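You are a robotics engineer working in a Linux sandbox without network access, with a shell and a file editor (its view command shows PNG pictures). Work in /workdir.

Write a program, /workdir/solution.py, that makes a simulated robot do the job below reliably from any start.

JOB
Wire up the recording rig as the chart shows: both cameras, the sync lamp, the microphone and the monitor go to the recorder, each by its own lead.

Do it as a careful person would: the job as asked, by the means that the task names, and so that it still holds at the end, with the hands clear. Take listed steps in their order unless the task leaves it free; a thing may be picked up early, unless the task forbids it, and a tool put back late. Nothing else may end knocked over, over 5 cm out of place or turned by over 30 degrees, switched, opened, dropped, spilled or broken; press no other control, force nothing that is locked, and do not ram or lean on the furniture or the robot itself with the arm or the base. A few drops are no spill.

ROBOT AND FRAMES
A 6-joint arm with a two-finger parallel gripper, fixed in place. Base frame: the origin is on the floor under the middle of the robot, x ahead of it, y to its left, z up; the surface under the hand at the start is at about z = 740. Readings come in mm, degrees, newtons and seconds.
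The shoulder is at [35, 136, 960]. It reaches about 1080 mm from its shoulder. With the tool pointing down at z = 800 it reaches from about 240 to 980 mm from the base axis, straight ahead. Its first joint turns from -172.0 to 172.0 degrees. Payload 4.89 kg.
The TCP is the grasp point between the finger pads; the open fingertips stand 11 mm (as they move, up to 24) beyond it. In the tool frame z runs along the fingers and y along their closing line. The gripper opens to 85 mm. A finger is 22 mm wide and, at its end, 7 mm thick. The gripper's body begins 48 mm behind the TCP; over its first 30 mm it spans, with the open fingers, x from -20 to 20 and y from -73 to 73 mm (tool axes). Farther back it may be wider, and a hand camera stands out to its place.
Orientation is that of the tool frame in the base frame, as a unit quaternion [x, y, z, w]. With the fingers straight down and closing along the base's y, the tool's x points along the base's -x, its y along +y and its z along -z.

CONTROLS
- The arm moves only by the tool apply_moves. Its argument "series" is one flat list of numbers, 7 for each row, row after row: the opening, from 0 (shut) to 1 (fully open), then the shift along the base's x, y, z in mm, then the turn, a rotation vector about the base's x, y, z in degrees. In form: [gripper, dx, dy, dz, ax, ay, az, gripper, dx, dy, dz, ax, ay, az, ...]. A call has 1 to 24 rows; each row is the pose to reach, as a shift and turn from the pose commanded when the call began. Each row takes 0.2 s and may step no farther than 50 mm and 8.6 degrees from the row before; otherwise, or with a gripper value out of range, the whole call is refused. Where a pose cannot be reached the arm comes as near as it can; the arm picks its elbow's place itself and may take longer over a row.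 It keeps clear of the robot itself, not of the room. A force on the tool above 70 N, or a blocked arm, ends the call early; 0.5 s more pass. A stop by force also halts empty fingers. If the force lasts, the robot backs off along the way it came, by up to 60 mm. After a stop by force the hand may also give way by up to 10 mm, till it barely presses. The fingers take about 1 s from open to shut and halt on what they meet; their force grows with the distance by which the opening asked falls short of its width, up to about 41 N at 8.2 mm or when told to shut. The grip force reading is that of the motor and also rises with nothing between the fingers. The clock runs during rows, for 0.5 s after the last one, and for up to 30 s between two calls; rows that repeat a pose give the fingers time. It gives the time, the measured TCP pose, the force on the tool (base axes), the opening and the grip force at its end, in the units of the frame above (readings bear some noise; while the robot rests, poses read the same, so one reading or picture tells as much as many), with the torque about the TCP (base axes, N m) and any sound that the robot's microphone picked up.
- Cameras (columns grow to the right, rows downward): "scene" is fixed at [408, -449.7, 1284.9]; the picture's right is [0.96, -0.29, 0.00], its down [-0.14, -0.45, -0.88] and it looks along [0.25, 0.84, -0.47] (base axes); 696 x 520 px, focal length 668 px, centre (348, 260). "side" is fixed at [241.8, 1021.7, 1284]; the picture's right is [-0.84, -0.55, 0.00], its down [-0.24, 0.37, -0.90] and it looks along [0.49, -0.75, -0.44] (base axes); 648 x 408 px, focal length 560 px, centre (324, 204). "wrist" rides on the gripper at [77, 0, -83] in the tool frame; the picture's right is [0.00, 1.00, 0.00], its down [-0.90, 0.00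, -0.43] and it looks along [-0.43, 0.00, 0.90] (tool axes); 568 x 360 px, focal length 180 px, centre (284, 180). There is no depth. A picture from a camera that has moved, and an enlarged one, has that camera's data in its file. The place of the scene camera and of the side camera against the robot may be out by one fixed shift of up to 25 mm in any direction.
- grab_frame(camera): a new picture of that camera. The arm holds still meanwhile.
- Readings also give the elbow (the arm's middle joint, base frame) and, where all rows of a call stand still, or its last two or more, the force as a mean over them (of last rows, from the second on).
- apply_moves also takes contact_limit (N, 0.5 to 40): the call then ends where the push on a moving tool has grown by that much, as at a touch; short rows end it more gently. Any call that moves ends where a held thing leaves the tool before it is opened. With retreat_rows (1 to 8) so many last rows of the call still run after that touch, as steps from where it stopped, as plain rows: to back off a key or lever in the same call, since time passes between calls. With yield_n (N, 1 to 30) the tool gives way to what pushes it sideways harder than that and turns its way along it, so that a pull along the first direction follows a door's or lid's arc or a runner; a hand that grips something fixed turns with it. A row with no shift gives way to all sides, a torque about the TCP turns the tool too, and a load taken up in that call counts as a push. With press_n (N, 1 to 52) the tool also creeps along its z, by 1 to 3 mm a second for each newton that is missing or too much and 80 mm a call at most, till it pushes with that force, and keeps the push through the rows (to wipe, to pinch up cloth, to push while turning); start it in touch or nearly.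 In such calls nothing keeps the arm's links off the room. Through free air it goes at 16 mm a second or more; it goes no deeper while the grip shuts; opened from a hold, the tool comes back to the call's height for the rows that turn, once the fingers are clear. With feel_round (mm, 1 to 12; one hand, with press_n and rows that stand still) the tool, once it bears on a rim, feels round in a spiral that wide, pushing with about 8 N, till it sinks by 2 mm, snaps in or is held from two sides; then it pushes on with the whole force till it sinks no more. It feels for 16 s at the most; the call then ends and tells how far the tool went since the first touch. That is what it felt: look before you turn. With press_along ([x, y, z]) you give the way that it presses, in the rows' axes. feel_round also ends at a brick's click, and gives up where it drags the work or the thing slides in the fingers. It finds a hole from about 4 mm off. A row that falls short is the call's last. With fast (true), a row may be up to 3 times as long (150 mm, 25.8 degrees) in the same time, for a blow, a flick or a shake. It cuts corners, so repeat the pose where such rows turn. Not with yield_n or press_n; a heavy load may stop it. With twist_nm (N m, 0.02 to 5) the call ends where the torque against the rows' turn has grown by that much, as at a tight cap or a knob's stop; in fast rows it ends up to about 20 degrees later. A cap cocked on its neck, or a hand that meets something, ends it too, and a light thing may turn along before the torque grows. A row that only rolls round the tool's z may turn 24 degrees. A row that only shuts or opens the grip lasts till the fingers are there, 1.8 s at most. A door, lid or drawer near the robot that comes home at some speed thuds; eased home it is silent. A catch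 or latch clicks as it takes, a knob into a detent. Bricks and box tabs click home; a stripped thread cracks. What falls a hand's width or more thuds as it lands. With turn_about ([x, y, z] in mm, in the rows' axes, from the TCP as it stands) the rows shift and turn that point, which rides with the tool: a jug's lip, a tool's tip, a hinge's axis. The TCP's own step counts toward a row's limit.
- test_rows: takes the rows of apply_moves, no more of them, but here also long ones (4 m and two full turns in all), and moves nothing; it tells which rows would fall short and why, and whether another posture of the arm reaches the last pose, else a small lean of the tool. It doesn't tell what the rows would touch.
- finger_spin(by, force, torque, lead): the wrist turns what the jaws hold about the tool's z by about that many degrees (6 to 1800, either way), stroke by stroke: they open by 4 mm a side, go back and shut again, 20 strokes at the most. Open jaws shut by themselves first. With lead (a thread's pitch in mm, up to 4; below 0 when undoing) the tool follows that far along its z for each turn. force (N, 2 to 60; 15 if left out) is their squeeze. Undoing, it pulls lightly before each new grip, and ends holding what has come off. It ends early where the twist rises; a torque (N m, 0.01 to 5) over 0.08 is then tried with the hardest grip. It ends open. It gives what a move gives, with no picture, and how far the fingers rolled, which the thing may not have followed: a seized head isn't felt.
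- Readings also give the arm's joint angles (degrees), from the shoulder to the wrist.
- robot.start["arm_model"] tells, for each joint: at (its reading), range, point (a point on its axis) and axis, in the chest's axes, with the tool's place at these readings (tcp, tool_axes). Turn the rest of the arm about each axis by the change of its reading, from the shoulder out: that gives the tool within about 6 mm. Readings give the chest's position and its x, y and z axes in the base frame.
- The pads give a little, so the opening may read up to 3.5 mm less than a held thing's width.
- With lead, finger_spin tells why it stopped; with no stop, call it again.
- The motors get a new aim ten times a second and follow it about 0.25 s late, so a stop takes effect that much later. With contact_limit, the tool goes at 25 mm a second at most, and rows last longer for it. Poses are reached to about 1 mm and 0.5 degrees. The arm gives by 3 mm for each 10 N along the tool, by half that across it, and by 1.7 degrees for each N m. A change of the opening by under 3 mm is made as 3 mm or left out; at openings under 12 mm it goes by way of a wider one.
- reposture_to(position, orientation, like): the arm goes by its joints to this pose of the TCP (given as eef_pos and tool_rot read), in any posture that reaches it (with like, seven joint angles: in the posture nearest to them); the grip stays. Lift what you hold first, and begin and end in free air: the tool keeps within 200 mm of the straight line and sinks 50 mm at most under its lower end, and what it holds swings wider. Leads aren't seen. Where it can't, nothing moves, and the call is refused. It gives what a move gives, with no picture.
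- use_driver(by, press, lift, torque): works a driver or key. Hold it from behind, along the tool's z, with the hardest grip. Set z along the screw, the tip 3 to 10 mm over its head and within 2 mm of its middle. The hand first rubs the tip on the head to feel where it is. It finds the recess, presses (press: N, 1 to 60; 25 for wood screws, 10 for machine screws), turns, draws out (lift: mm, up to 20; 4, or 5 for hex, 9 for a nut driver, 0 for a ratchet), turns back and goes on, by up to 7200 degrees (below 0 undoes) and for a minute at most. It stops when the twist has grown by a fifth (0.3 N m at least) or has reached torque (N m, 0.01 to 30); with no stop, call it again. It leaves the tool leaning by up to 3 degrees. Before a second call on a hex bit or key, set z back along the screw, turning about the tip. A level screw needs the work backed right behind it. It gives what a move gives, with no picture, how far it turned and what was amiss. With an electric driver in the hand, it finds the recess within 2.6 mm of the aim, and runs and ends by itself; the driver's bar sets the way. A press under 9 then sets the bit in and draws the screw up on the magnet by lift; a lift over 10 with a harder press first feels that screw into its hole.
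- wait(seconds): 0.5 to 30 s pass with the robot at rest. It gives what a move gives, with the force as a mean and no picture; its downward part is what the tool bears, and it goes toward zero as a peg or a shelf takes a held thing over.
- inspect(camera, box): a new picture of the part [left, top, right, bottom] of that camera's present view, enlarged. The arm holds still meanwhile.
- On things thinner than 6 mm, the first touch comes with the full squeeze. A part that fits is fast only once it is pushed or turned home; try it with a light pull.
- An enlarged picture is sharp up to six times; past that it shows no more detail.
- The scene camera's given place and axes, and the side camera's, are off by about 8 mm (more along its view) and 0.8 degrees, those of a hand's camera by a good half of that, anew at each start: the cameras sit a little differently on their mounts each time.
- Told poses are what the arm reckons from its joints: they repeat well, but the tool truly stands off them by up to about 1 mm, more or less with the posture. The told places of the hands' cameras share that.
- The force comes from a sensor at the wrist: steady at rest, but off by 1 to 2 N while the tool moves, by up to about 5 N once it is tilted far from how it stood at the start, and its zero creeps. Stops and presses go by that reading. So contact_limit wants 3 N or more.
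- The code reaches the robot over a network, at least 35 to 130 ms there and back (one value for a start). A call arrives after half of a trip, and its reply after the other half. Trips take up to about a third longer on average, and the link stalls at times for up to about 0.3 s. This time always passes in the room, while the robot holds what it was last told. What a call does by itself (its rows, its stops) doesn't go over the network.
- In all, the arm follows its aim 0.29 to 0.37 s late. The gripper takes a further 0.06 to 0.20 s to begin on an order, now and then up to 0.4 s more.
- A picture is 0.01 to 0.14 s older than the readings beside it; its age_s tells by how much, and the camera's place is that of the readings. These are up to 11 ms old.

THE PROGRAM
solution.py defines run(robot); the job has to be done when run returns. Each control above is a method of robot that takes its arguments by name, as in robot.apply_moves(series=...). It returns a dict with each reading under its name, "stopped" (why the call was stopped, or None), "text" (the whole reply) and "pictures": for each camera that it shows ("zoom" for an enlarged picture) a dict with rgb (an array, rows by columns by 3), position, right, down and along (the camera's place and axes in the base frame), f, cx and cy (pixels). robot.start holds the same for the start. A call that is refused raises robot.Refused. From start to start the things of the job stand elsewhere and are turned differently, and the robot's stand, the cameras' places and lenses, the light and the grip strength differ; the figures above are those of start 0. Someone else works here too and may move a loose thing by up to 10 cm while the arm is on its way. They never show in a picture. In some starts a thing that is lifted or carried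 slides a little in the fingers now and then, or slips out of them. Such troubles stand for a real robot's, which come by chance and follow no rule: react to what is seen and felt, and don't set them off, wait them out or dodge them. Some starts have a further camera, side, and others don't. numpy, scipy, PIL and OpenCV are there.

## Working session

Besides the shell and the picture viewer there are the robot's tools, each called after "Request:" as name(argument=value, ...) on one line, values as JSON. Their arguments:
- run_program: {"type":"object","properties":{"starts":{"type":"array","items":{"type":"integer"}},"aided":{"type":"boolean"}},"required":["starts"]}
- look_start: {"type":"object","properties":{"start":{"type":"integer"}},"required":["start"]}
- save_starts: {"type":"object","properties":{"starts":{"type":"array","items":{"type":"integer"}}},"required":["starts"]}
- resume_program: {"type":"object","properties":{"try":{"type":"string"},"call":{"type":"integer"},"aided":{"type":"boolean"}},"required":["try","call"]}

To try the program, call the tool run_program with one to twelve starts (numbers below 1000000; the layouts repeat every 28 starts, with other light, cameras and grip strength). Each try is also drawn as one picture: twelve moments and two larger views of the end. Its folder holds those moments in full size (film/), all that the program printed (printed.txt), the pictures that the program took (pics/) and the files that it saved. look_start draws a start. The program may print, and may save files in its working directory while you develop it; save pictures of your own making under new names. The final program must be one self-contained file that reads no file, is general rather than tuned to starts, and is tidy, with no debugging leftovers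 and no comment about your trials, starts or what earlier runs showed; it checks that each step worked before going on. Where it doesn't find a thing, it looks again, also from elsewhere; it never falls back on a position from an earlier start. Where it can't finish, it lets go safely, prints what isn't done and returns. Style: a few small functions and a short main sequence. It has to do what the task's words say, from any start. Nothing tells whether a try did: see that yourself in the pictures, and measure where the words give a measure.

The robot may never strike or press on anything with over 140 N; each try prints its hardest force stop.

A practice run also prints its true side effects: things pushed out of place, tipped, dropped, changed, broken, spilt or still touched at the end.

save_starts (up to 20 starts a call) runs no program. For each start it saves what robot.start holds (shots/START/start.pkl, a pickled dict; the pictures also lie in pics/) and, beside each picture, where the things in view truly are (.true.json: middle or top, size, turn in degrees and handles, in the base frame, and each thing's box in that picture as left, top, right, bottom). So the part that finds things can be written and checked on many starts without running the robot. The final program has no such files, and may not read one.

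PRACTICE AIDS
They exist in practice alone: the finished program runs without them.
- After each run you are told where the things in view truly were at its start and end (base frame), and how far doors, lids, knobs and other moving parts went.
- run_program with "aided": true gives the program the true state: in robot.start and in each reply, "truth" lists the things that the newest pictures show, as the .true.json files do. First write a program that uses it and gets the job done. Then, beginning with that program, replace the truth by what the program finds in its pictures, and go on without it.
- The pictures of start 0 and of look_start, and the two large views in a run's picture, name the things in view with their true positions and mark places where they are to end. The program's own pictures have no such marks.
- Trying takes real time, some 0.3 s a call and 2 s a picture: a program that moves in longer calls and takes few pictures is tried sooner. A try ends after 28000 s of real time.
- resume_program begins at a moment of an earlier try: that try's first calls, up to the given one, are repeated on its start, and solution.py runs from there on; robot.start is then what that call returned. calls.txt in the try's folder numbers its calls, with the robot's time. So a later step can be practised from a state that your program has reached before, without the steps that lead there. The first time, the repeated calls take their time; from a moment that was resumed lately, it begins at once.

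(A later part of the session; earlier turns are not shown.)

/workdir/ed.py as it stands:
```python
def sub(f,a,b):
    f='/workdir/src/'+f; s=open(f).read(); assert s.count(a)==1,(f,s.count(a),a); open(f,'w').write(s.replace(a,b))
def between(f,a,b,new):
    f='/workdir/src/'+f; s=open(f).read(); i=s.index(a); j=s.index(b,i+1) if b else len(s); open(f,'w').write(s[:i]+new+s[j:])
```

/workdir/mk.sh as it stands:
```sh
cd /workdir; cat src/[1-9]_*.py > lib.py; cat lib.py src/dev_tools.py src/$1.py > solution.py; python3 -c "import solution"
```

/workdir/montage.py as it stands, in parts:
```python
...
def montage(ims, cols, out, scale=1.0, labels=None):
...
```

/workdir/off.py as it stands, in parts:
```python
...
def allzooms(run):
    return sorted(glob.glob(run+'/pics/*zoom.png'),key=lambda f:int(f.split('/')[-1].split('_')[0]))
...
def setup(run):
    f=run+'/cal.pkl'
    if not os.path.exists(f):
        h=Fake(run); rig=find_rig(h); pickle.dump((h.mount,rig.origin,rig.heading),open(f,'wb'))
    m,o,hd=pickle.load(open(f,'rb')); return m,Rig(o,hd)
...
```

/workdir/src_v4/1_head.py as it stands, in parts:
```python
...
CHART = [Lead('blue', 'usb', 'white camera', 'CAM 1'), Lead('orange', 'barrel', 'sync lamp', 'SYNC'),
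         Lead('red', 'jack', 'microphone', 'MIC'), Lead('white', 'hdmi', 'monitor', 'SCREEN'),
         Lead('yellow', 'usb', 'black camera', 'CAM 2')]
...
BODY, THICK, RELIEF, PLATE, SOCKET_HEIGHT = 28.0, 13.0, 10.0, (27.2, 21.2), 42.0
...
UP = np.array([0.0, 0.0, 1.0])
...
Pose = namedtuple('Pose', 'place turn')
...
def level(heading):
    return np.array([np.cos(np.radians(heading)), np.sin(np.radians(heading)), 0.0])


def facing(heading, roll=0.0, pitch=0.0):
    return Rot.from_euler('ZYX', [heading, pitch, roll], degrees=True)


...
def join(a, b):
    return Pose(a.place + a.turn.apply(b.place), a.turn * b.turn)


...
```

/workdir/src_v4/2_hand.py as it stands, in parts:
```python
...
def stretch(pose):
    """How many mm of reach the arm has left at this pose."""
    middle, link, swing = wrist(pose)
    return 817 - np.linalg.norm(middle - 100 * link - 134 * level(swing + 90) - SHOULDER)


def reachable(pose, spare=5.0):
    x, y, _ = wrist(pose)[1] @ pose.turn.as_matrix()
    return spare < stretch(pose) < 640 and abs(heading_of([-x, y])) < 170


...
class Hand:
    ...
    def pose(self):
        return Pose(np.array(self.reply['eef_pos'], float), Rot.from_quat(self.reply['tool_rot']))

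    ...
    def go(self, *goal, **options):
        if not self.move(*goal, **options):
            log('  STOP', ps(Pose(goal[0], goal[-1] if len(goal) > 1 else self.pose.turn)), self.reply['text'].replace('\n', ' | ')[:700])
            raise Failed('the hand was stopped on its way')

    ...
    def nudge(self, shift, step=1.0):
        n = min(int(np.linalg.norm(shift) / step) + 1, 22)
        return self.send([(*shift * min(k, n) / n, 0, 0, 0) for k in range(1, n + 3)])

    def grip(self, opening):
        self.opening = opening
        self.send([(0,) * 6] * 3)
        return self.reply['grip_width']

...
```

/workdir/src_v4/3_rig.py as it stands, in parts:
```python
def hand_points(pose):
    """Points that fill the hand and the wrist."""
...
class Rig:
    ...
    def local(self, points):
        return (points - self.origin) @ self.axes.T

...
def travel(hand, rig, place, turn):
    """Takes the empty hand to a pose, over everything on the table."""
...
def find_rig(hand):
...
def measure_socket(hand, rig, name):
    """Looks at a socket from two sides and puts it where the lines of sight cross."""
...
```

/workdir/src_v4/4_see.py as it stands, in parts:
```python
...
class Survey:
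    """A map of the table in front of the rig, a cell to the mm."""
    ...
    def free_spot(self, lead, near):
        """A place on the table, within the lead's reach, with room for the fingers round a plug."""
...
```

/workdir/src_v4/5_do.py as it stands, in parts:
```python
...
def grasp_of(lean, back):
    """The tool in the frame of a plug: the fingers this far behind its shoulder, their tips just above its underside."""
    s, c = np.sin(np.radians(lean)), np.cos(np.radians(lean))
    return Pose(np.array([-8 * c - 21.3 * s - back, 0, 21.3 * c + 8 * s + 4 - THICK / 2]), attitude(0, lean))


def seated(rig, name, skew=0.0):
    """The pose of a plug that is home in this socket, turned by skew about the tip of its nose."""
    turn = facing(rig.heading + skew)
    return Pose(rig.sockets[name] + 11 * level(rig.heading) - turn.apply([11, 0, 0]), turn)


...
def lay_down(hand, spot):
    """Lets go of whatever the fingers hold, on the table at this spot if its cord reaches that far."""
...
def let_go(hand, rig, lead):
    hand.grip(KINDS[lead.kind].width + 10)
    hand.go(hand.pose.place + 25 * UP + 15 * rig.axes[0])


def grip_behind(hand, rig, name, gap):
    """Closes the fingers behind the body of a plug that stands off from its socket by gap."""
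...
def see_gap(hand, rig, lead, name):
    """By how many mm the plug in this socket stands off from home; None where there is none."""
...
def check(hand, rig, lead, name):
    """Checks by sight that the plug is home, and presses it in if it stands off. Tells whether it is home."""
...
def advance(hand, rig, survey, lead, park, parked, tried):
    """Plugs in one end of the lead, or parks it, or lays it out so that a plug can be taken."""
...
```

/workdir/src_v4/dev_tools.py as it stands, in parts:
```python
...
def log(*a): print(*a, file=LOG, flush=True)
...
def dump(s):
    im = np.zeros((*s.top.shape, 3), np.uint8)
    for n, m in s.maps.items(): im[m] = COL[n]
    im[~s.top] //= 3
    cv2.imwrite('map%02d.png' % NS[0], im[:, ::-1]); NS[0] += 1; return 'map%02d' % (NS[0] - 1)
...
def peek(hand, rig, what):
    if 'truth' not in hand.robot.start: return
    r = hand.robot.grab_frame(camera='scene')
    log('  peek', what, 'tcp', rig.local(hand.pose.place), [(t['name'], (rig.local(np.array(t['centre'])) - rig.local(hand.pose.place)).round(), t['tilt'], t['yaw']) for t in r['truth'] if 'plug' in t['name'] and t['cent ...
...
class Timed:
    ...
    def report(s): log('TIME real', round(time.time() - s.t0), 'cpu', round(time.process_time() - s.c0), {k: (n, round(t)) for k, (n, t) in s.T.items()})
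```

```bash
cd /workdir && python3 lg.py 018_start12 | cut -c1-330; ls runs/018_start12 | head -50 | tr '\n' ' '
```

```text
rig [750.8 320.7 740] 0.0 slack 50
 free [blue, orange, red, white, yellow] {w/o: 3}
red PARK ['microphone', 'MIC'] t 58.3 map00
 look 0.83 [122 34.2 6.5] [95 0 0] | refit 0.67 [122.2 34.4 7.2] [95 -1 -6] | grip 0.3 12.9 37.7 | hang ? | hang ? | draped at [265 -500 0]
 free [blue, orange, white, yellow] {w/o: 4, w/y: 1}
blue PARK ['white camera', 'CAM 1'] t 163.3 map01
 look 0.84 [63.9 -149.8 6.5] [88 0 0] | refit 0.74 [64.2 -149.8 7] [87 1 -2] | grip 0.2 16.1 37.5 | hang ? | hang ? | draped at [265 -500 0]
 free [orange, white, yellow] {w/o: 2, w/y: 1}
yellow ['black camera', 'CAM 2'] t 267.0 map02
 look 0.82 [100.2 138.3 6.5] [-113 0 0] | refit 0.66 [100.5 138.9 7] [-113 0 1] | grip 0.4 16.1 38.1 | hang ? | hang ? | draped at [190 -405 0] | held 0.52 [0.1 0.2 0.1] [1.5 1.3 0] 16.1 | push..5.3:13(3) 2.1:9(1)S
yellow ['black camera'] t 399.7 map03
 look 0.39 [182.8 -389.6 6.5] [-69 0 0]
 look 0.25 [126.1 -188.3 6.5] [-79 0 0]
 unplugged CAM 2 16.1 True
 free [orange, white, yellow] {w/o: 3}
yellow ['black camera', 'CAM 2'] t 447.3 map04
 look 0.47 [186 -393.9 6.5] [-74 0 0]
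 look 0.36 [131.4 -97.2 6.5] [150 0 0]
 look 0.17 [172.4 -156 6.5] [157 0 0]
 look 0.49 [189 -394.3 6.5] [-79 0 0]
 look 0.35 [131.5 -97.4 6.5] [150 0 0]
 look 0.16 [173 -156.3 6.5] [158 0 0]
 cord at [197.3 -313.1 5] 67 | hang ? | hang ? | draped at [197 -313 0]
 free [orange, white] {w/o: 1, w/y: 8}
orange PARK ['sync lamp', 'SYNC'] t 541.2 map05
 look 0.83 [237.6 28.1 6.5] [-70 0 0] | refit 0.7 [238.2 28.5 6.9] [-70 0 0] | grip 0.3 12.9 38.1 | hang ? | hang ? | draped at [265 -500 0]
 free [white] {w/y: 6}
white PARK ['monitor', 'SCREEN'] t 643.5 map06
 look 0.82 [196.6 150 6.5] [-108 0 0] | refit 0.71 [197.5 150.5 7.6] [-108 0 2] | grip 0.3 19.9 37.7 | hang ? | hang ? | draped at [265 -500 0]
 free [yellow] {}
yellow ['black camera', 'CAM 2'] t 747.9 map07
 look 0.47 [105.9 -105.6 6.5] [-21 0 0]
 look 0.44 [212.6 -255.4 6.5] [-87 0 0]
 look 0.26 [216 -153.1 6.5] [96 0 0]
 look 0.48 [105.9 -105.5 6.5] [-21 0 0]
 look 0.38 [212.4 -255.8 6.5] [-87 0 0]
 look 0.3 [216.2 -153.3 6.5] [96 0 0]
 cord at [223.2 -150 5] 100
 FAILED the cord is not in the fingers None [222.9 -149.5 28.4]
 seen black camera 0.0 [0 0 0]
 seen black camera 0.0 [0 0 0]
 seen black camera 0.0 [0 0 0]
 seen CAM 2 0.0 [0 0 0]
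 seen CAM 2 0.0 [0 0 0]
 seen CAM 2 0.0 [0 0 0]
 free [yellow] {}
yellow ['black camera', 'CAM 2'] t 815.0 map08
 look 0.78 [101.6 -90 6.5] [-11 0 0] | refit 0.66 [101.9 -89.9 7.7] [-11 -1 -7] | grip 0.1 16.1 37.7 | hang ? | hang ? | draped at [190 -405 0] | held 0.54 [-2 0.3 0.1] [0.9 1.2 0.1] 16.1 | push..4.9:15(1) 1.6:8(1)S
yellow ['black camera'] t 944.4 map09
 look 0.81 [180.7 -389.6 6.5] [-66 0 0] | refit 0.67 [181.3 -389.3 6.8] [-66 0 0] | grip 0.2 16.1 37.9 | held 0.52 [-2.8 0.1 1.1] [1.1 0.9 0] 16.1 | push..6.6:14(2) 3.6:8(1)S
white ['monitor', 'SCREEN'] t 1015.8 map10
 look 0.78 [-292.7 -509.2 6.5] [1 0 0] | refit 0.7 [-284.6 -507.7 19.9] [0 0 -1] | grip 0.1 19.9 38.3 | hang ? | hang ? | draped at [190 -359 0] | held 0.53 [0.5 0.2 0.1] [0.9 0.6 0] 19.9 | push..3.3:15(2) 0.1:9(1)S
white ['monitor'] t 1151.9 map11
 look 0.81 [180.2 -355.4 6.5] [-88 0 0] | refit 0.7 [181.3 -355 7.5] [-88 0 2] | grip 1.0 19.9 37.7 | held 0.6 [0.4 0.1 0.1] [0.4 0.6 0] 19.9 | push..4.6:14(1) 0.4:10(1)S
orange ['sync lamp', 'SYNC'] t 1228.8 map12
 look 0.78 [267 -494.4 6.5] [-169 0 0] | refit 0.64 [267.3 -493.5 7.4] [-169 0 0]
 STOP [506.8 -168.3 767.3] [11.1 30 180] t: 1253.4 | eef_pos  eef_pos: [507.5, -168.3, 776.1]   force: [1.8, 0.6, 1.7] 
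 FAILED something lies under the fingers G [243.5 -488.9 36.1]
 seen sync lamp 0.0 [0 0 0]
 seen sync lamp 0.0 [0 0 0]
 seen sync lamp 0.0 [0 0 0]
 seen SYNC 0.0 [0 0 0]
 seen SYNC 0.0 [0 0 0]
 seen SYNC 0.0 [0 0 0]
orange ['sync lamp', 'SYNC'] t 1287.5 map13
 look 0.79 [-276.9 -478.4 6.5] [2 0 0] | refit 0.73 [-276.2 -478 7.7] [2 0 2] | grip 0.1 12.9 37.6 | hang ? | hang ? | draped at [190 0 0] | held 0.56 [0.1 0.5 0.3] [0.6 0.8 0] 12.9 | push..3.5:15(2) 0.3:8(2)S
orange ['SYNC'] t 1423.9 map14
 look 0.83 [163.5 -73.5 6.5] [-76 0 0] | refit 0.71 [164.3 -73.2 6.8] [-77 0 0] | grip 0.4 12.9 38.0 | held 0.63 [0.3 0.5 0.2] [0.6 0.8 0] 12.9 | push..3.6:15(2) 0.1:9(1)S
blue ['white camera', 'CAM 1'] t 1503.3 map15
 look 0.82 [-226.4 -541.8 6.5] [17 0 0] | refit 0.67 [-226.2 -541.3 7] [17 0 -1] | grip 0.1 16.1 38.0 | hang ? | hang ? | draped at [202 81 0] | held 0.61 [0.8 0.5 0] [0.2 0.3 0] 16.1 | push..2.4:15(3) -1.5:8(0)S
blue ['CAM 1'] t 1649.0 map16
 look 0.84 [203.9 93.6 6.5] [-78 0 0] | refit 0.7 [204.5 93.7 6.5] [-78 1 2] | grip 0.1 16.1 38.1 | held 0.61 [1.6 0.7 0.3] [0 0.5 0.1] 16.1 | push..3.0:14(3) 0.7:8(1)S
red ['microphone', 'MIC'] t 1731.2 map17
 look 0.8 [256.6 -458.2 6.5] [168 0 0] | refit 0.71 [256.9 -457.1 6.8] [168 0 -1] | grip 0.1 12.9 37.7 | hang ? | hang ? | draped at [190 -90 0] | held 0.58 [2.2 0.5 0.3] [0.6 0.6 0] 12.9 | push..4.8:13(1) 1.1:9(1)S
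red ['MIC'] t 1868.6 map18
 look 0.83 [180.6 -74.2 6.5] [-69 0 0] | refit 0.72 [181.6 -74 6.9] [-70 0 4] | grip 0.3 12.9 37.6 | held 0.62 [1.1 0.4 0.6] [0 0.5 0] 12.9 | push..3.6:12(2) 0.0:13(1)S | ok1 | ok0.5 | ok0.1 | ok0.2 | ok0.3 | ok0.3 | ok0.2 | ok0 | ok0.5 | ok0.8
TIME real 2211 cpu 105 {'apply_moves': (711, 1915), 'inspect': (173, 145), 'grab_frame': (22, 28)}
calls.txt film film.png log.txt map00.png map01.png map02.png map03.png map04.png map05.png map06.png map07.png map08.png map09.png map10.png map11.png map12.png map13.png map14.png map15.png map16.png map17.png map18.png pics printed.txt solution.py 
```

```bash
cd /workdir && cat off.py montage.py; grep -n "inspect" runs/018_start12/calls.txt | sed -n 20,75p | cut -c1-120; ls runs/018_start12/pics | wc -l
```

```text
import glob,sys,json,os,pickle,builtins
builtins.log=lambda *a:None
from lib import *
from montage import montage
import geo
np.set_printoptions(suppress=True, linewidth=200, precision=1)
def ps(p): return '%s %s' % (p.place.round(1), p.turn.as_euler('ZYX', degrees=True).round(1))
builtins.ps=ps
L={l.colour:l for l in CHART}
def allzooms(run):
    return sorted(glob.glob(run+'/pics/*zoom.png'),key=lambda f:int(f.split('/')[-1].split('_')[0]))
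def zooms(run,z): return [f for f in allzooms(run) if abs(json.load(open(f[:-3]+'json'))['f']/180-z)<0.1]
class Fake:
    def __init__(s,run): s.Z=allzooms(run); s.mount=np.zeros(6)
    def go(s,*a,**k): return True
    travel=move=go
    def look(s,*a): return View(geo.load(s.Z.pop(0)),s.mount)
def setup(run):
    f=run+'/cal.pkl'
    if not os.path.exists(f):
        h=Fake(run); rig=find_rig(h); pickle.dump((h.mount,rig.origin,rig.heading),open(f,'wb'))
    m,o,hd=pickle.load(open(f,'rb')); return m,Rig(o,hd)
def tool_of(v):
    R=Rot.from_matrix(np.column_stack([[0,1,0],[-0.903,0,-0.43],[-0.43,0,0.903]]))
    return join(v.told,inverse(Pose(CAMERA,R)))
def draw(v,lead,p,like=False):
    im=v.rgb[:,:,::-1].copy()
    if like: im=cv2.cvtColor(np.clip(likeness(v,lead.colour)*150,0,255).astype(np.uint8),cv2.COLOR_GRAY2BGR)
    for part in plug_parts(lead.kind):
        pts,n=outline(v,part,p)
        for q in v.pixel(p.place+p.turn.apply(pts)): cv2.circle(im,(int(q[0]),int(q[1])),1,(255,0,255),-1)
    return im
import sys, cv2, numpy as np
def montage(ims, cols, out, scale=1.0, labels=None):
    ims=[cv2.resize(i,None,fx=scale,fy=scale,interpolation=cv2.INTER_AREA if scale<1 else cv2.INTER_CUBIC) for i in ims]
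    h=max(i.shape[0] for i in ims); w=max(i.shape[1] for i in ims)
    rows=(len(ims)+cols-1)//cols
    M=np.zeros((rows*h,cols*w,3),np.uint8)
    for k,i in enumerate(ims):
        if i.ndim==2: i=np.dstack([i]*3)
        r,c=divmod(k,cols); M[r*h:r*h+i.shape[0],c*w:c*w+i.shape[1]]=i
        if labels is not None: cv2.putText(M,str(labels[k]),(c*w+4,r*h+16),0,0.55,(0,255,255),2)
    cv2.imwrite(out,M)
if __name__=='__main__':
    out,cols,scale=sys.argv[1],int(sys.argv[2]),float(sys.argv[3])
    fs=sys.argv[4:]
    montage([cv2.imread(f) for f in fs],cols,out,scale,[f[-28:] for f in fs])
41:41 52.2 s inspect
43:43 55.5 s inspect
45:45 58.4 s inspect
47:47 65.8 s inspect
50:50 72.2 s inspect
77:77 154.3 s inspect
79:79 157.1 s inspect
81:81 160.4 s inspect
83:83 163.5 s inspect
85:85 170.4 s inspect
88:88 176.4 s inspect
115:115 258.0 s inspect
117:117 260.9 s inspect
119:119 264.1 s inspect
121:121 267.1 s inspect
123:123 272.0 s inspect
126:126 278.8 s inspect
150:150 356.9 s inspect
172:172 390.7 s inspect
174:174 393.4 s inspect
176:176 396.6 s inspect
178:178 399.9 s inspect
180:180 406.8 s inspect
182:182 409.5 s inspect
194:194 438.5 s inspect
196:196 441.3 s inspect
198:198 444.4 s inspect
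200:200 447.4 s inspect
202:202 454.7 s inspect
204:204 457.6 s inspect
206:206 459.4 s inspect
208:208 461.9 s inspect
210:210 464.7 s inspect
212:212 466.6 s inspect
236:236 532.4 s inspect
238:238 535.2 s inspect
240:240 538.4 s inspect
242:242 541.3 s inspect
244:244 547.2 s inspect
247:247 552.8 s inspect
274:274 634.6 s inspect
276:276 637.5 s inspect
278:278 640.6 s inspect
280:280 643.6 s inspect
282:282 648.4 s inspect
285:285 655.2 s inspect
311:311 738.9 s inspect
313:313 741.8 s inspect
315:315 745.0 s inspect
317:317 748.1 s inspect
319:319 753.8 s inspect
321:321 756.0 s inspect
323:323 757.9 s inspect
325:325 759.9 s inspect
327:327 762.1 s inspect
329:329 764.0 s inspect
396
```

```bash
cd /workdir && cat > t_v.py <<'E'
from off import *
run=sys.argv[1]; ns=[int(a) for a in sys.argv[3:]]
calls=[l.split() for l in open('runs/'+run+'/calls.txt')]
insp=[int(c[0]) for c in calls if c[-1]=='inspect']
Z=allzooms('runs/'+run)
print(len(insp),len(Z))
ims=[cv2.imread(Z[insp.index(n)]) for n in ns]
montage(ims,3,'/workdir/v.png',float(sys.argv[2]),ns)
E
python3 t_v.py 018_start12 0.7 123 180 182 202 319 321; cp v.png v1.png; python3 montage.py v2.png 2 0.5 runs/018_start12/map03.png runs/018_start12/map07.png runs/018_start18/map03.png runs/018_start18/map12.png runs/018_start18/map13.png runs/018_start18/map15.png
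```

```text
173 173
```

View /workdir/v1.png

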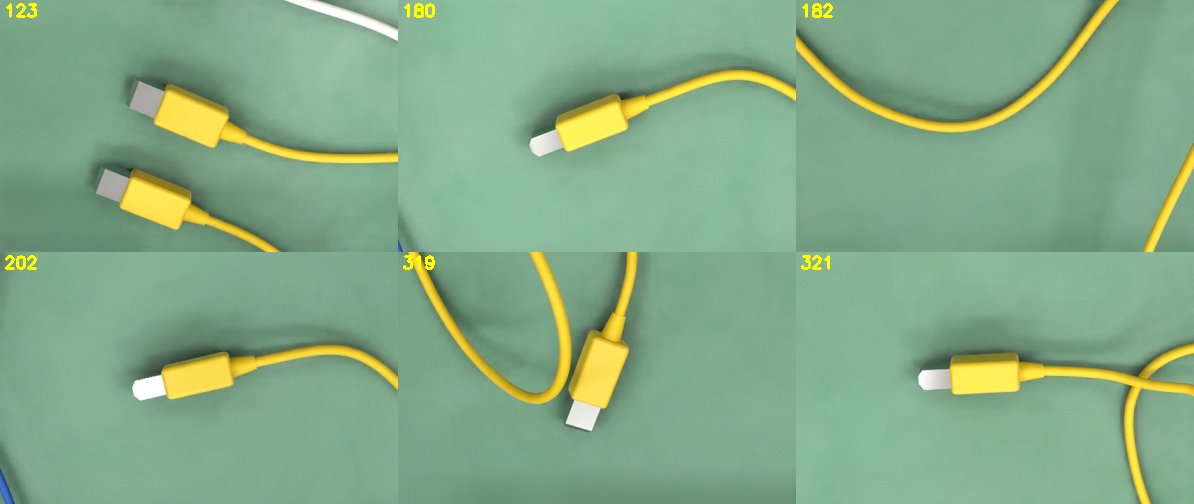

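View /workdir/v2.png

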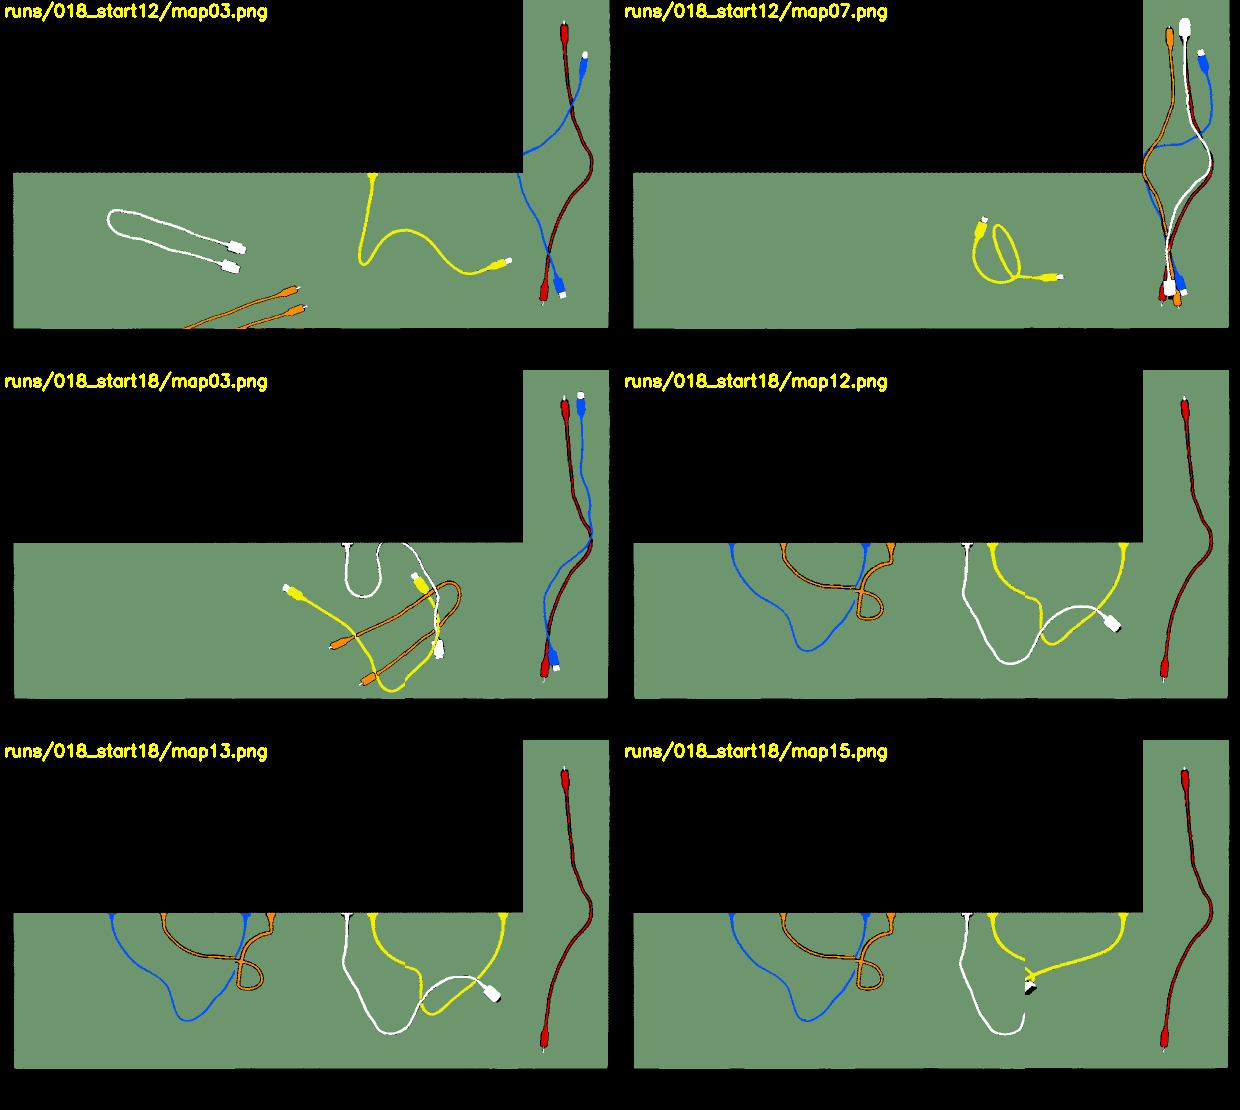

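```bash
cd /workdir && cat > t_r.py <<'E'
from off import *
m,rig=setup('runs/018_start16')
rig.filled={'sync lamp'}
name='white camera'
print(rig.sockets[name])
for yaw in (0,5,8):
  for lean in (30,40,48,55,62):
    row=[]
    for roll in (0,8,12,16,20,24,28,36):
        place,turn=grasp_of(lean,BODY+2-6)
        t=join(Pose(rig.sockets[name]-30*level(0),facing(rig.heading+yaw,roll)),Pose(place-5*UP+30*level(0),turn))
        P=rig.local(hand_points(t))
        near=P[abs(P[:,1]-290)<25]
        row.append('%4.0f%s(%3.0f,%3.0f)'%(stretch(t),' *'[reachable(t,-100)],P[:,2].min(),near[:,2].min() if len(near) else 999))
    print(yaw,lean,' '.join(row))
E
python3 t_r.py; ls runs/018_start16/film; grep -n " 13[0-4][0-9]\.[0-9] s" runs/018_start16/calls.txt | tr '\n' ';'
```

```text
[650.1 856.7 782. ]
00_0s.png
01_73s.png
02_225s.png
03_410s.png
04_665s.png
05_927s.png
06_1159s.png
07_1498s.png
08_1664s.png
09_1836s.png
10_1997s.png
11_2146s.png
598:598 1300.9 s apply_moves;599:599 1302.4 s apply_moves;600:600 1303.9 s apply_moves;601:601 1305.4 s apply_moves;602:602 1306.9 s apply_moves;603:603 1308.4 s apply_moves;604:604 1309.9 s apply_moves;605:605 1312.4 s apply_moves;606:606 1314.6 s apply_moves;607:607 1315.9 s apply_moves;608:608 1317.6 s apply_moves;609:609 1320.3 s apply_moves;610:610 1320.4 s inspect;611:611 1323.1 s apply_moves;612:612 1324.8 s apply_moves;613:613 1326.9 s apply_moves;614:614 1328.5 s apply_moves;615:615 1330.0 s apply_moves;616:616 1331.8 s apply_moves;617:617 1334.3 s apply_moves;618:618 1334.3 s inspect;619:619 1335.8 s apply_moves;620:620 1335.8 s inspect;621:621 1337.3 s apply_moves;622:622 1337.3 s inspect;623:623 1339.4 s apply_moves;624:624 1339.5 s inspect;625:625 1341.4 s apply_moves;626:626 1341.4 s inspect;627:627 1343.3 s apply_moves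;628:628 1343.3 s inspect;629:629 1345.7 s apply_moves;630:630 1345.7 s inspect;631:631 1348.4 s apply_moves;632:632 1348.5 s inspect;Traceback (most recent call last):
  File "/workdir/t_r.py", line 14, in <module>
    row.append('%4.0f%s(%3.0f,%3.0f)'%(stretch(t),' *'[reachable(t,-100)],P[:,2].min(),near[:,2].min() if len(near) else 999))
                                                  ~~~~^^^^^^^^^^^^^^^^^^^
TypeError: string indices must be integers, not 'numpy.bool'
```

```bash
cd /workdir && sed -i 's/\[reachable(t,-100)\]/[int(reachable(t,-100))]/' t_r.py && python3 t_r.py; python3 t_v.py 018_start16 0.7 610 618 620; cp v.png v1.png; grep STOP runs/018_start16/log.txt | head -1 | cut -c1-900
```

```text
[650.1 856.7 782. ]
0 30  -36*( 32,180)  -12*( 29, 84)   -0*( 28, 79)   11*( 27, 74)   21*( 25, 68)   30*( 24, 63)   39*( 23, 57)   53*( 22, 45)
0 40  -24*( 32,145)   -4*( 29, 76)    6*( 28, 71)   15*( 27, 66)   23*( 25, 60)   31*( 24, 55)   38*( 23, 49)   50*( 21, 38)
0 48  -20*( 32,112)   -3*( 29, 68)    5*( 28, 63)   12*( 26, 58)   19*( 25, 53)   25*( 24, 48)   31*( 23, 42)   40*( 21, 32)
0 55  -20*( 21, 79)   -7*( 20, 67)   -1*( 19, 56)    5*( 19, 51)   10*( 18, 46)   15*( 18, 41)   19*( 18, 36)   26*( 18, 27)
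0 62  -27*(  5, 45)  -17*(  4, 36)  -12*(  3, 32)   -8*(  3, 28)   -4*(  3, 23)   -1*(  3, 17)    2*(  3, 12)    7*( -1, -1)
5 30  -27*( 32, 94)   -4*( 29, 84)    6*( 28, 79)   17*( 27, 74)   26*( 25, 68)   35*( 24, 63)   43*( 23, 57)   57*( 22, 45)
5 40  -13*( 32, 86)    6*( 29, 76)   15*( 28, 71)   23*( 27, 66)   31*( 25, 60)   38*( 24, 55)   45*( 23, 49)   56*( 21, 38)
5 48   -8*( 32, 78)    8*( 29, 68)   15*( 28, 63)   22*( 26, 58)   28*( 25, 53)   34*( 24, 48)   40*( 23, 42)   48*( 21, 32)
5 55   -9*( 21, 70)    4*( 20, 61)   10*( 19, 56)   16*( 19, 51)   21*( 18, 46)   26*( 18, 41)   30*( 18, 36)   36*( 18, 26)
5 62  -15*(  5, 37)   -5*(  4, 32)   -0*(  3, 28)    4*(  3, 24)    8*(  3, 20)   11*(  3, 15)   14*(  3, 12)   19*( -3, -0)
8 30  -22*( 32, 94)   -0*( 29, 84)   10*( 28, 79)   20*( 27, 74)   29*( 25, 68)   38*( 24, 63)   45*( 23, 57)   58*( 22, 45)
8 40   -7*( 32, 86)   11*( 29, 76)   20*( 28, 71)   28*( 27, 66)   36*( 25, 60)   43*( 24, 55)   49*( 23, 49)   59*( 21, 38)
8 48   -1*( 32, 78)   14*( 29, 68)   21*( 28, 63)   28*( 26, 58)   34*( 25, 53)   40*( 24, 48)   45*( 23, 42)   53*( 21, 32)
8 55   -2*( 21, 70)   11*( 20, 61)   17*( 19, 56)   22*( 19, 51)   27*( 18, 46)   32*( 18, 41)   36*( 18, 36)   42*( 18, 26)
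8 62   -7*(  5, 34)    2*(  4, 29)    7*(  3, 26)   11*(  3, 23)   15*(  3, 18)   18*(  3, 16)   21*(  3, 11)   26*( -4,  6)
180 180
  STOP [591.2 852.8 795.4] [164.   37.2 154.6] t: 1326.9 | eef_pos: [591.1, 852.4, 800.0] | tool_rot: [0.062, 0.925, 0.163, 0.337] | force: [1.1, -0.1, -0.7] | mean force: [-0.01, -0.88, 5.05] | torque: [0.01, -0.05, 0.03] | grip_width: 20.5 | grasp_force: 0.1 | joint angles: [55.8, 78.6, 0.0, 31.2, 148.6, 112.7, 55.3] | elbow: [289.1, 348.0, 1044.0] | joints allow a turn about the tool's z of: [120.0, -230.0] | chest position: [-0.2, 0.1, 959.8] | chest axes: [[1.0, 0.0, 0.0], [0.0, 1.0, 0.0], [0.0, 0.0, 1.0]] | stopped in row 3: the force on the tool changed by as much as was asked; the commanded pose now lies on the row's line, as far along as the tool got
```

View /workdir/v1.png

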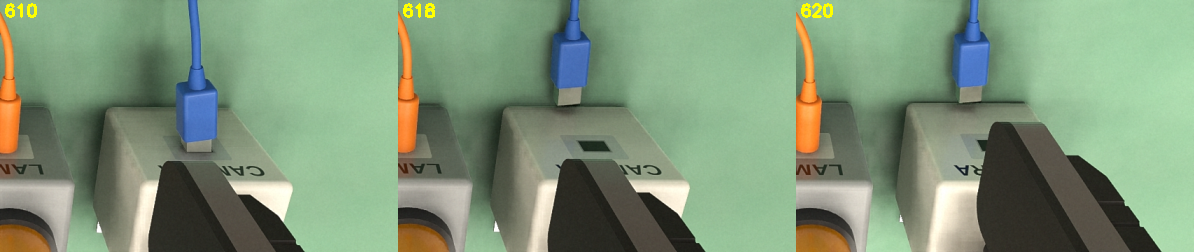

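```bash
cd /workdir && python3 - <<'E'
from ed import *
between('5_do.py','def grip_behind','def push_home','''def grip_behind(hand, rig, name, gap):
    """Closes the fingers behind the body of a plug that stands off by gap; rolled round it, where the arm is short."""
    place, turn = grasp_of(40, BODY + 2)
    for roll in range(0, 32, 4):
        frame = Pose(rig.sockets[name], facing(rig.heading, roll))
        tool = join(frame, Pose(place - 8 * UP, turn))
        if reachable(tool, 12):
            break
    place, hand.opening = tool.place + gap * rig.axes[0], 26
    travel(hand, rig, place + 35 * frame.turn.apply(UP), tool.turn)
    hand.go(place, contact_limit=5)
    peek(hand, rig, 'behind')
    hand.grip(0)
    log('  behind', roll, hand.reply['grip_width'], hand.force)


''')
E
cat > src/exp6.py <<'E'
LIMIT = 1000
def run(robot):
    try:
        robot = Timed(robot)
        hand, turns = Hand(robot), Counter()
        rig = find_rig(hand)
        rig.sockets['white camera'] = measure_socket(hand, rig, 'white camera')
        log('rig', rig.origin, round(rig.heading, 1), 'slack', round(stretch(join(seated(rig, 'white camera'), grasp_of(48, 6)))))
        lead = CHART[0]
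        tried = []
        for k in range(2):
            survey = Survey(hand, rig); dump(survey)
            log('blue', k, hand.reply['t'])
            try:
                advance(hand, rig, survey, lead, False, [], tried)
            except Failed as trouble:
                log('  FAILED', trouble)
                lay_down(hand, survey.free_spot(lead, hand.pose.place))
            if 'white camera' in rig.filled: break
        for k in range(2):
            if 'white camera' not in rig.filled: break
            log('gap', see_gap(hand, rig, lead, 'white camera'))
            grip_behind(hand, rig, 'white camera', 0)
            hand.nudge((9, 11)[k] * rig.axes[0], 1.0)
            log('  pulled', hand.reply['text'][-200:].replace('\n', ' | '))
            let_go(hand, rig, lead)
            log('check', check(hand, rig, lead, 'white camera'))
        log('gap', see_gap(hand, rig, lead, 'white camera'))
        robot.report()
    except (Done, Failed) as e: log('END', repr(e))
E
sh mk.sh exp6
```

```text
(no output)
```

Request:
run_program(starts=[16,44,72,100], aided=true)

```text
start 16: the program ran to its end; ended at 273 s after 146 calls; force stops 0; side effects: none; picture: runs/019_start16/film.png
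truly, at the start (base frame, mm): blue lead middle [543.0, 191.0, 744.0]; blue plug middle [576.0, 336.0, 747.0], turned -19.0 degrees; blue plug middle [612.0, 322.0, 746.0], turned -19.0 degrees; orange lead middle [538.0, 600.0, 746.0]; orange plug middle [514.0, 456.0, 746.0], turned -179.0 degrees; orange plug middle [554.0, 457.0, 746.0], turned -179.0 degrees; red lead middle [510.0, 313.0, 743.0]; red plug middle [432.0, 439.0, 746.0], turned 24.0 degrees; red plug middle [468.0, 456.0, 746.0], turned 24.0 degrees; white lead middle [445.0, 718.0, 743.0]; white plug middle [459.0, 572.0, 746.0], turned -167.0 degrees; white plug middle [498.0, 581.0, 746.0], turned -167.0 degrees; yellow lead middle [579.0, 728.0, 743.0]; yellow plug middle [548.0, 591.0, 746.0], turned 160.0 degrees; yellow plug middle [586.0, 577.0, 746.0], turned 160.0 degrees
truly, at the end (base frame, mm): blue lead middle [449.0, 762.0, 751.0]; blue plug middle [637.0, 855.0, 782.0], turned -90.0 degrees; blue plug middle [445.0, 545.0, 746.0], turned -162.0 degrees; orange lead middle [538.0, 600.0, 746.0]; orange plug middle [514.0, 456.0, 746.0], turned -179.0 degrees; orange plug middle [554.0, 457.0, 746.0], turned -179.0 degrees; red lead middle [509.0, 312.0, 743.0]; red plug middle [432.0, 439.0, 746.0], turned 24.0 degrees; red plug middle [468.0, 456.0, 746.0], turned 24.0 degrees; white lead middle [445.0, 718.0, 743.0]; white plug middle [459.0, 572.0, 746.0], turned -167.0 degrees; white plug middle [498.0, 581.0, 746.0], turned -167.0 degrees; yellow lead middle [579.0, 728.0, 743.0]; yellow plug middle [548.0, 591.0, 746.0], turned 160.0 degrees; yellow plug middle [586.0, 577.0, 746.0], turned 160.0 degrees

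start 44: the program ran to its end; ended at 340 s after 178 calls; force stops 0; side effects: none; picture: runs/019_start44/film.png
truly, at the start (base frame, mm): blue lead middle [543.0, 191.0, 744.0]; blue plug middle [576.0, 336.0, 747.0], turned -19.0 degrees; blue plug middle [612.0, 322.0, 746.0], turned -19.0 degrees; orange lead middle [538.0, 600.0, 746.0]; orange plug middle [514.0, 456.0, 746.0], turned -179.0 degrees; orange plug middle [554.0, 457.0, 746.0], turned -179.0 degrees; red lead middle [510.0, 313.0, 743.0]; red plug middle [432.0, 439.0, 746.0], turned 24.0 degrees; red plug middle [468.0, 456.0, 746.0], turned 24.0 degrees; white lead middle [445.0, 718.0, 743.0]; white plug middle [459.0, 572.0, 746.0], turned -167.0 degrees; white plug middle [498.0, 581.0, 746.0], turned -167.0 degrees; yellow lead middle [579.0, 728.0, 743.0]; yellow plug middle [548.0, 591.0, 746.0], turned 160.0 degrees; yellow plug middle [586.0, 577.0, 746.0], turned 160.0 degrees
truly, at the end (base frame, mm): blue lead middle [449.0, 767.0, 749.0]; blue plug middle [637.0, 855.0, 782.0], turned -90.0 degrees; blue plug middle [436.0, 550.0, 746.0], turned -172.0 degrees; orange lead middle [538.0, 600.0, 746.0]; orange plug middle [514.0, 456.0, 746.0], turned -179.0 degrees; orange plug middle [554.0, 457.0, 746.0], turned -179.0 degrees; red lead middle [509.0, 312.0, 743.0]; red plug middle [432.0, 439.0, 746.0], turned 24.0 degrees; red plug middle [468.0, 456.0, 746.0], turned 24.0 degrees; white lead middle [445.0, 718.0, 743.0]; white plug middle [459.0, 572.0, 746.0], turned -167.0 degrees; white plug middle [498.0, 581.0, 746.0], turned -167.0 degrees; yellow lead middle [579.0, 728.0, 743.0]; yellow plug middle [548.0, 591.0, 746.0], turned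 160.0 degrees; yellow plug middle [586.0, 577.0, 746.0], turned 160.0 degrees

start 72: the program ran to its end; ended at 250 s after 124 calls; force stops 0; side effects: none; picture: runs/019_start72/film.png
truly, at the start (base frame, mm): blue lead middle [543.0, 191.0, 744.0]; blue plug middle [576.0, 336.0, 747.0], turned -19.0 degrees; blue plug middle [612.0, 322.0, 746.0], turned -19.0 degrees; orange lead middle [538.0, 600.0, 746.0]; orange plug middle [514.0, 456.0, 746.0], turned -179.0 degrees; orange plug middle [554.0, 457.0, 746.0], turned -179.0 degrees; red lead middle [510.0, 313.0, 743.0]; red plug middle [432.0, 439.0, 746.0], turned 24.0 degrees; red plug middle [468.0, 456.0, 746.0], turned 24.0 degrees; white lead middle [445.0, 718.0, 743.0]; white plug middle [459.0, 572.0, 746.0], turned -167.0 degrees; white plug middle [498.0, 581.0, 746.0], turned -167.0 degrees; yellow lead middle [579.0, 728.0, 743.0]; yellow plug middle [548.0, 591.0, 746.0], turned 160.0 degrees; yellow plug middle [586.0, 577.0, 746.0], turned 160.0 degrees
truly, at the end (base frame, mm): blue lead middle [449.0, 761.0, 750.0]; blue plug middle [636.0, 855.0, 782.0], turned -90.0 degrees; blue plug middle [446.0, 544.0, 746.0], turned -163.0 degrees; orange lead middle [538.0, 600.0, 746.0]; orange plug middle [514.0, 456.0, 746.0], turned -179.0 degrees; orange plug middle [554.0, 457.0, 746.0], turned -179.0 degrees; red lead middle [509.0, 312.0, 743.0]; red plug middle [432.0, 439.0, 746.0], turned 24.0 degrees; red plug middle [468.0, 456.0, 746.0], turned 24.0 degrees; white lead middle [445.0, 718.0, 743.0]; white plug middle [459.0, 572.0, 746.0], turned -167.0 degrees; white plug middle [498.0, 581.0, 746.0], turned -167.0 degrees; yellow lead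 middle [579.0, 728.0, 743.0]; yellow plug middle [548.0, 591.0, 746.0], turned 160.0 degrees; yellow plug middle [586.0, 577.0, 746.0], turned 160.0 degrees

start 100: the program ran to its end; ended at 288 s after 149 calls; force stops 0; side effects: none; picture: runs/019_start100/film.png
truly, at the start (base frame, mm): blue lead middle [543.0, 191.0, 744.0]; blue plug middle [576.0, 336.0, 747.0], turned -19.0 degrees; blue plug middle [612.0, 322.0, 746.0], turned -19.0 degrees; orange lead middle [538.0, 600.0, 746.0]; orange plug middle [514.0, 456.0, 746.0], turned -179.0 degrees; orange plug middle [554.0, 457.0, 746.0], turned -179.0 degrees; red lead middle [510.0, 313.0, 743.0]; red plug middle [432.0, 439.0, 746.0], turned 24.0 degrees; red plug middle [468.0, 456.0, 746.0], turned 24.0 degrees; white lead middle [445.0, 718.0, 743.0]; white plug middle [459.0, 572.0, 746.0], turned -167.0 degrees; white plug middle [498.0, 581.0, 746.0], turned -167.0 degrees; yellow lead middle [579.0, 728.0, 743.0]; yellow plug middle [548.0, 591.0, 746.0], turned 160.0 degrees; yellow plug middle [586.0, 577.0, 746.0], turned 160.0 degrees
truly, at the end (base frame, mm): blue lead middle [462.0, 751.0, 751.0]; blue plug middle [637.0, 855.0, 782.0], turned -90.0 degrees; blue plug middle [485.0, 536.0, 746.0], turned -162.0 degrees; orange lead middle [538.0, 600.0, 746.0]; orange plug middle [514.0, 456.0, 746.0], turned -179.0 degrees; orange plug middle [554.0, 457.0, 746.0], turned -179.0 degrees; red lead middle [510.0, 313.0, 743.0]; red plug middle [432.0, 439.0, 746.0], turned 24.0 degrees; red plug middle [468.0, 456.0, 746.0], turned 24.0 degrees; white lead middle [446.0, 718.0, 743.0]; white plug middle [459.0, 572.0, 746.0], turned -167.0 degrees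; white plug middle [498.0, 581.0, 746.0], turned -167.0 degrees; yellow lead middle [579.0, 728.0, 743.0]; yellow plug middle [548.0, 591.0, 746.0], turned 160.0 degrees; yellow plug middle [586.0, 577.0, 746.0], turned 160.0 degrees
```

```bash
cd /workdir; for s in 16 44 72 100; do echo "== $s"; grep -v -E "peek|look|refit|draped" runs/019_start$s/log.txt | cut -c1-230; done
```

```text
== 16
rig [649.9 471.7 740. ] 0.1 slack -27
blue 0 40.5
  grip 0.1 16.1 25.6
  held 0.64 [ 2.7  1.4 -0.2] [-0.1  0.2 -0.1] 16.1
  push 6.7:3(0) 5.5:5(1) 4.6:7(2) 4.4:10(2) 4.2:13(4) 4.2:17(4) 
  seen white camera 0.79 [-7.2 -1.7  0. ]
  behind 16 7.6 [-0.1 -0.3 -0.8]
  push 12.4:2(1) 12.3:4(2) 11.6:6(2) 10.8:9(2) 10.4:11(1) 10.0:13(2) 6.1:9(0)S 
  seen white camera 0.79 [ 0.1 -0.4  0. ]
gap -0.11814486667333313
  behind 16 17.2 [-0.1 -0.1 -0.9]
  pulled 54.0] | elbow: [288.0, 351.9, 1025.9] | joints allow a turn about the tool's z of: [120.0, -230.0] | chest position: [-0.1, 0.1, 959.8] | chest axes: [[1.0, 0.0, -0.0001], [0.0, 1.0, 0.0], [0.0001, 0.0, 1.0]]
  seen white camera 0.8 [-0.9 -0.   0. ]
check True
  seen white camera 0.81 [-1.2  0.2  0. ]
gap 1.2115161877346736
  behind 16 17.2 [ 0.6  0.1 -1.2]
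  pulled 54.5] | elbow: [287.0, 353.0, 1025.0] | joints allow a turn about the tool's z of: [120.0, -230.0] | chest position: [-0.0, 0.1, 959.8] | chest axes: [[1.0, 0.0, -0.0002], [0.0, 1.0, 0.0], [0.0002, 0.0, 1.0]]
  seen white camera 0.8 [-3. -0.  0.]
  behind 16 7.6 [-1.5 -0.9 -0.9]
  push 9.0:2(1) 8.8:5(1) 7.2:6(0) 6.6:7(2) 6.6:11(2) 6.6:15(3) 6.4:18(3) 6.4:21(4) 6.3:24(4) 5.7:26(5) 5.3:28(4) 5.1:31(5) 
  seen white camera 0.8 [-0.1 -0.1  0. ]
check True
  seen white camera 0.81 [ 0.1 -0.3  0. ]
gap -0.05850774616067156
TIME real 300 cpu 12 {'apply_moves': (116, 251), 'inspect': (24, 24), 'grab_frame': (6, 8)}
== 44
rig [648.2 469.6 740. ] 0.1 slack -25
blue 0 41.2
  grip 0.1 15.9 24.5
  held 0.59 [ 0.9 -0.3  1. ] [ 0.1 -3.1 -0. ] 15.9
  push 10.6:2(1) 10.3:4(1) 10.3:8(3) 10.2:11(4) 
  feel False 5.1 [-7.3 -2.9  0.9] t: 166.2 | eef_pos: [612.0, 849.4, 799.8] | tool_rot: [-0.073, 0.923, 0.026, 0.376] | force: [-0.5, 3.1, -1.4] | mean force: [-5.78, -1.48, 1.21] | torque: [0.14, 0.17, -0.04] | grip_width: 15.9 |
  seen white camera 0.74 [-7.4 -0.7  0. ]
  behind 16 6.7 [ 2.1  0.  -0.6]
  push 13.5:3(1) 12.9:6(0) 12.2:8(0) 12.1:9(0) 11.5:12(0) 10.8:14(0) 6.8:11(0)S 
  seen white camera 0.66 [-0.5 -0.2  0. ]
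gap 0.451011754116621
  behind 16 7.5 [1.5 0.8 0.2]
  pulled 53.9] | elbow: [288.1, 352.0, 1030.9] | joints allow a turn about the tool's z of: [120.0, -230.0] | chest position: [0.0, -0.1, 960.0] | chest axes: [[1.0, 0.0, -0.0001], [0.0, 1.0, 0.0], [0.0001, 0.0, 1.0]]
  seen white camera 0.8 [-7.7 -0.8  0. ]
  behind 16 6.7 [ 2.8  0.5 -0.6]
  push 13.5:3(0) 13.2:6(1) 12.3:9(1) 12.1:9(1) 11.5:12(1) 10.7:15(1) 10.4:16(1) 7.0:13(1) 6.9:16(2) 6.8:19(3) 6.7:23(3) 6.6:27(4) 5.9:28(5) 4.4:28(3) 4.2:30(4) 4.0:33(4) 
  seen white camera 0.67 [-0.4 -0.   0. ]
check True
  seen white camera 0.68 [-0.4  0.1  0. ]
gap 0.3576251081740338
  behind 16 7.5 [ 0.8  0.8 -0.7]
  pulled  54.3] | elbow: [287.0, 352.0, 1031.0] | joints allow a turn about the tool's z of: [120.0, -230.0] | chest position: [0.1, 0.2, 959.9] | chest axes: [[1.0, 0.0, -0.0001], [0.0, 1.0, 0.0], [0.0001, 0.0, 1.0]]
  seen white camera 0.81 [-9.1 -0.9  0. ]
  behind 16 7.2 [ 2.5  0.2 -0.7]
  push 14.9:4(1) 13.3:4(1) 12.8:6(0) 12.3:8(1) 11.9:10(1) 11.5:11(1) 10.9:14(1) 7.1:13(1) 7.0:13(0) 6.9:16(2) 6.8:19(2) 6.7:22(3) 6.6:26(3) 5.7:28(5) 4.3:29(4) 4.0:32(5) 
  seen white camera 0.67 [-0.5  0.4  0. ]
check True
  seen white camera 0.67 [-0.4  0.3  0. ]
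gap 0.44772107847029474
TIME real 390 cpu 13 {'apply_moves': (146, 340), 'inspect': (25, 25), 'grab_frame': (7, 8)}
== 72
rig [649.9 471.5 740. ] -0.0 slack -27
blue 0 42.9
  grip 0.0 16.0 26.8
  held 0.5 [ 3.5  1.1 -1.4] [-0.2  2.4 -0.2] 16.0
  push 7.7:3(1) 6.4:3(2) 5.7:5(2) 4.8:6(2) 4.3:8(1) 4.1:12(3) 3.8:15(4) 3.4:17(1) 
  seen white camera 0.8 [-7.4 -1.   0. ]
  behind 16 7.6 [-1.1  0.7  0.8]
  push 13.0:3(2) 12.7:4(1) 11.9:7(1) 11.4:10(2) 11.0:11(1) 10.7:13(3) 6.7:10(2)S 
  seen white camera 0.8 [ 0.6 -0.1  0. ]
gap -0.618378835245835
  behind 16 16.8 [0.3 0.6 1.8]
  pulled  53.6] | elbow: [289.0, 352.0, 1024.1] | joints allow a turn about the tool's z of: [120.0, -220.0] | chest position: [0.1, 0.1, 960.2] | chest axes: [[1.0, 0.0, -0.0002], [0.0, 1.0, 0.0], [0.0002, 0.0, 1.0]]
  seen white camera 0.78 [0.3 0.8 0. ]
check True
  seen white camera 0.8 [-0.   0.4  0. ]
gap 0.021141842650081344
  behind 16 17.2 [0.6 0.3 1. ]
  pulled  54.0] | elbow: [288.1, 352.9, 1025.8] | joints allow a turn about the tool's z of: [120.0, -230.0] | chest position: [0.2, 0.1, 960.2] | chest axes: [[1.0, 0.0, -0.0002], [0.0, 1.0, 0.0], [0.0002, 0.0, 1.0]]
  seen white camera 0.8 [-1.4  0.4  0. ]
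check True
  seen white camera 0.82 [-1.4  0.4  0. ]
gap 1.3674524913757296
TIME real 266 cpu 12 {'apply_moves': (96, 217), 'inspect': (23, 25), 'grab_frame': (5, 7)}
== 100
rig [650.3 468.7 740. ] -0.0 slack -25
blue 0 42.2
  grip -0.2 16.1 35.1
  held 0.63 [ 2.6 -1.1 -0.1] [ 0.1  0.5 -0. ] 16.1
  push 8.0:4(1) 7.5:5(2) 5.9:6(1) 5.7:10(3) 5.5:13(3) 5.3:16(4) 
  seen white camera 0.8 [-6.2 -0.7  0. ]
  behind 16 7.5 [-3.8  1.6  0.1]
  push 12.1:3(2) 11.4:5(2) 10.9:7(2) 10.5:9(3) 9.9:11(2) 5.9:5(1)S 
  seen white camera 0.8 [1.1 0.1 0. ]
gap -1.0532900057353345
  behind 16 16.9 [-2.7  1.2  0.3]
  pulled 53.6] | elbow: [288.9, 352.1, 1027.0] | joints allow a turn about the tool's z of: [120.0, -220.0] | chest position: [0.4, -0.0, 959.9] | chest axes: [[1.0, 0.0, -0.0002], [0.0, 1.0, 0.0], [0.0002, 0.0, 1.0]]
  seen white camera 0.79 [-1.5 -0.2  0. ]
check True
  seen white camera 0.81 [-1.4 -0.3  0. ]
gap 1.4156594746460769
  behind 16 17.2 [-1.9  0.5  0.9]
  pulled 54.0] | elbow: [289.0, 351.0, 1027.8] | joints allow a turn about the tool's z of: [120.0, -230.0] | chest position: [0.5, -0.0, 959.9] | chest axes: [[1.0, 0.0, -0.0003], [0.0, 1.0, 0.0], [0.0003, 0.0, 1.0]]
  seen white camera 0.8 [-6.3 -0.3  0. ]
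  behind 16 7.3 [-2.9  1.4  0.1]
  push 12.1:3(2) 11.5:5(2) 11.0:8(3) 10.5:9(2) 10.2:11(2) 6.1:6(0) 6.0:10(1) 5.9:13(1) 5.9:15(3) 5.8:19(3) 5.8:21(3) 5.7:27(6) 5.6:30(4) 5.6:32(4) 
  seen white camera 0.79 [0.8 0.3 0. ]
check True
  seen white camera 0.8 [0.5 0.5 0. ]
gap -0.5191590630695373
TIME real 334 cpu 12 {'apply_moves': (119, 285), 'inspect': (24, 25), 'grab_frame': (6, 7)}
```

```bash
cd /workdir && python3 - <<'E'
import cv2
from montage import montage
r='runs/018_start18/'
ims=[cv2.imread(r+'map%02d.png'%k)[330:680,:] for k in (0,1,2,3,4,6,8,9)]
montage(ims,2,'v1.png',0.62,[0,1,2,3,4,6,8,9])
E
```

```text
(no output)
```

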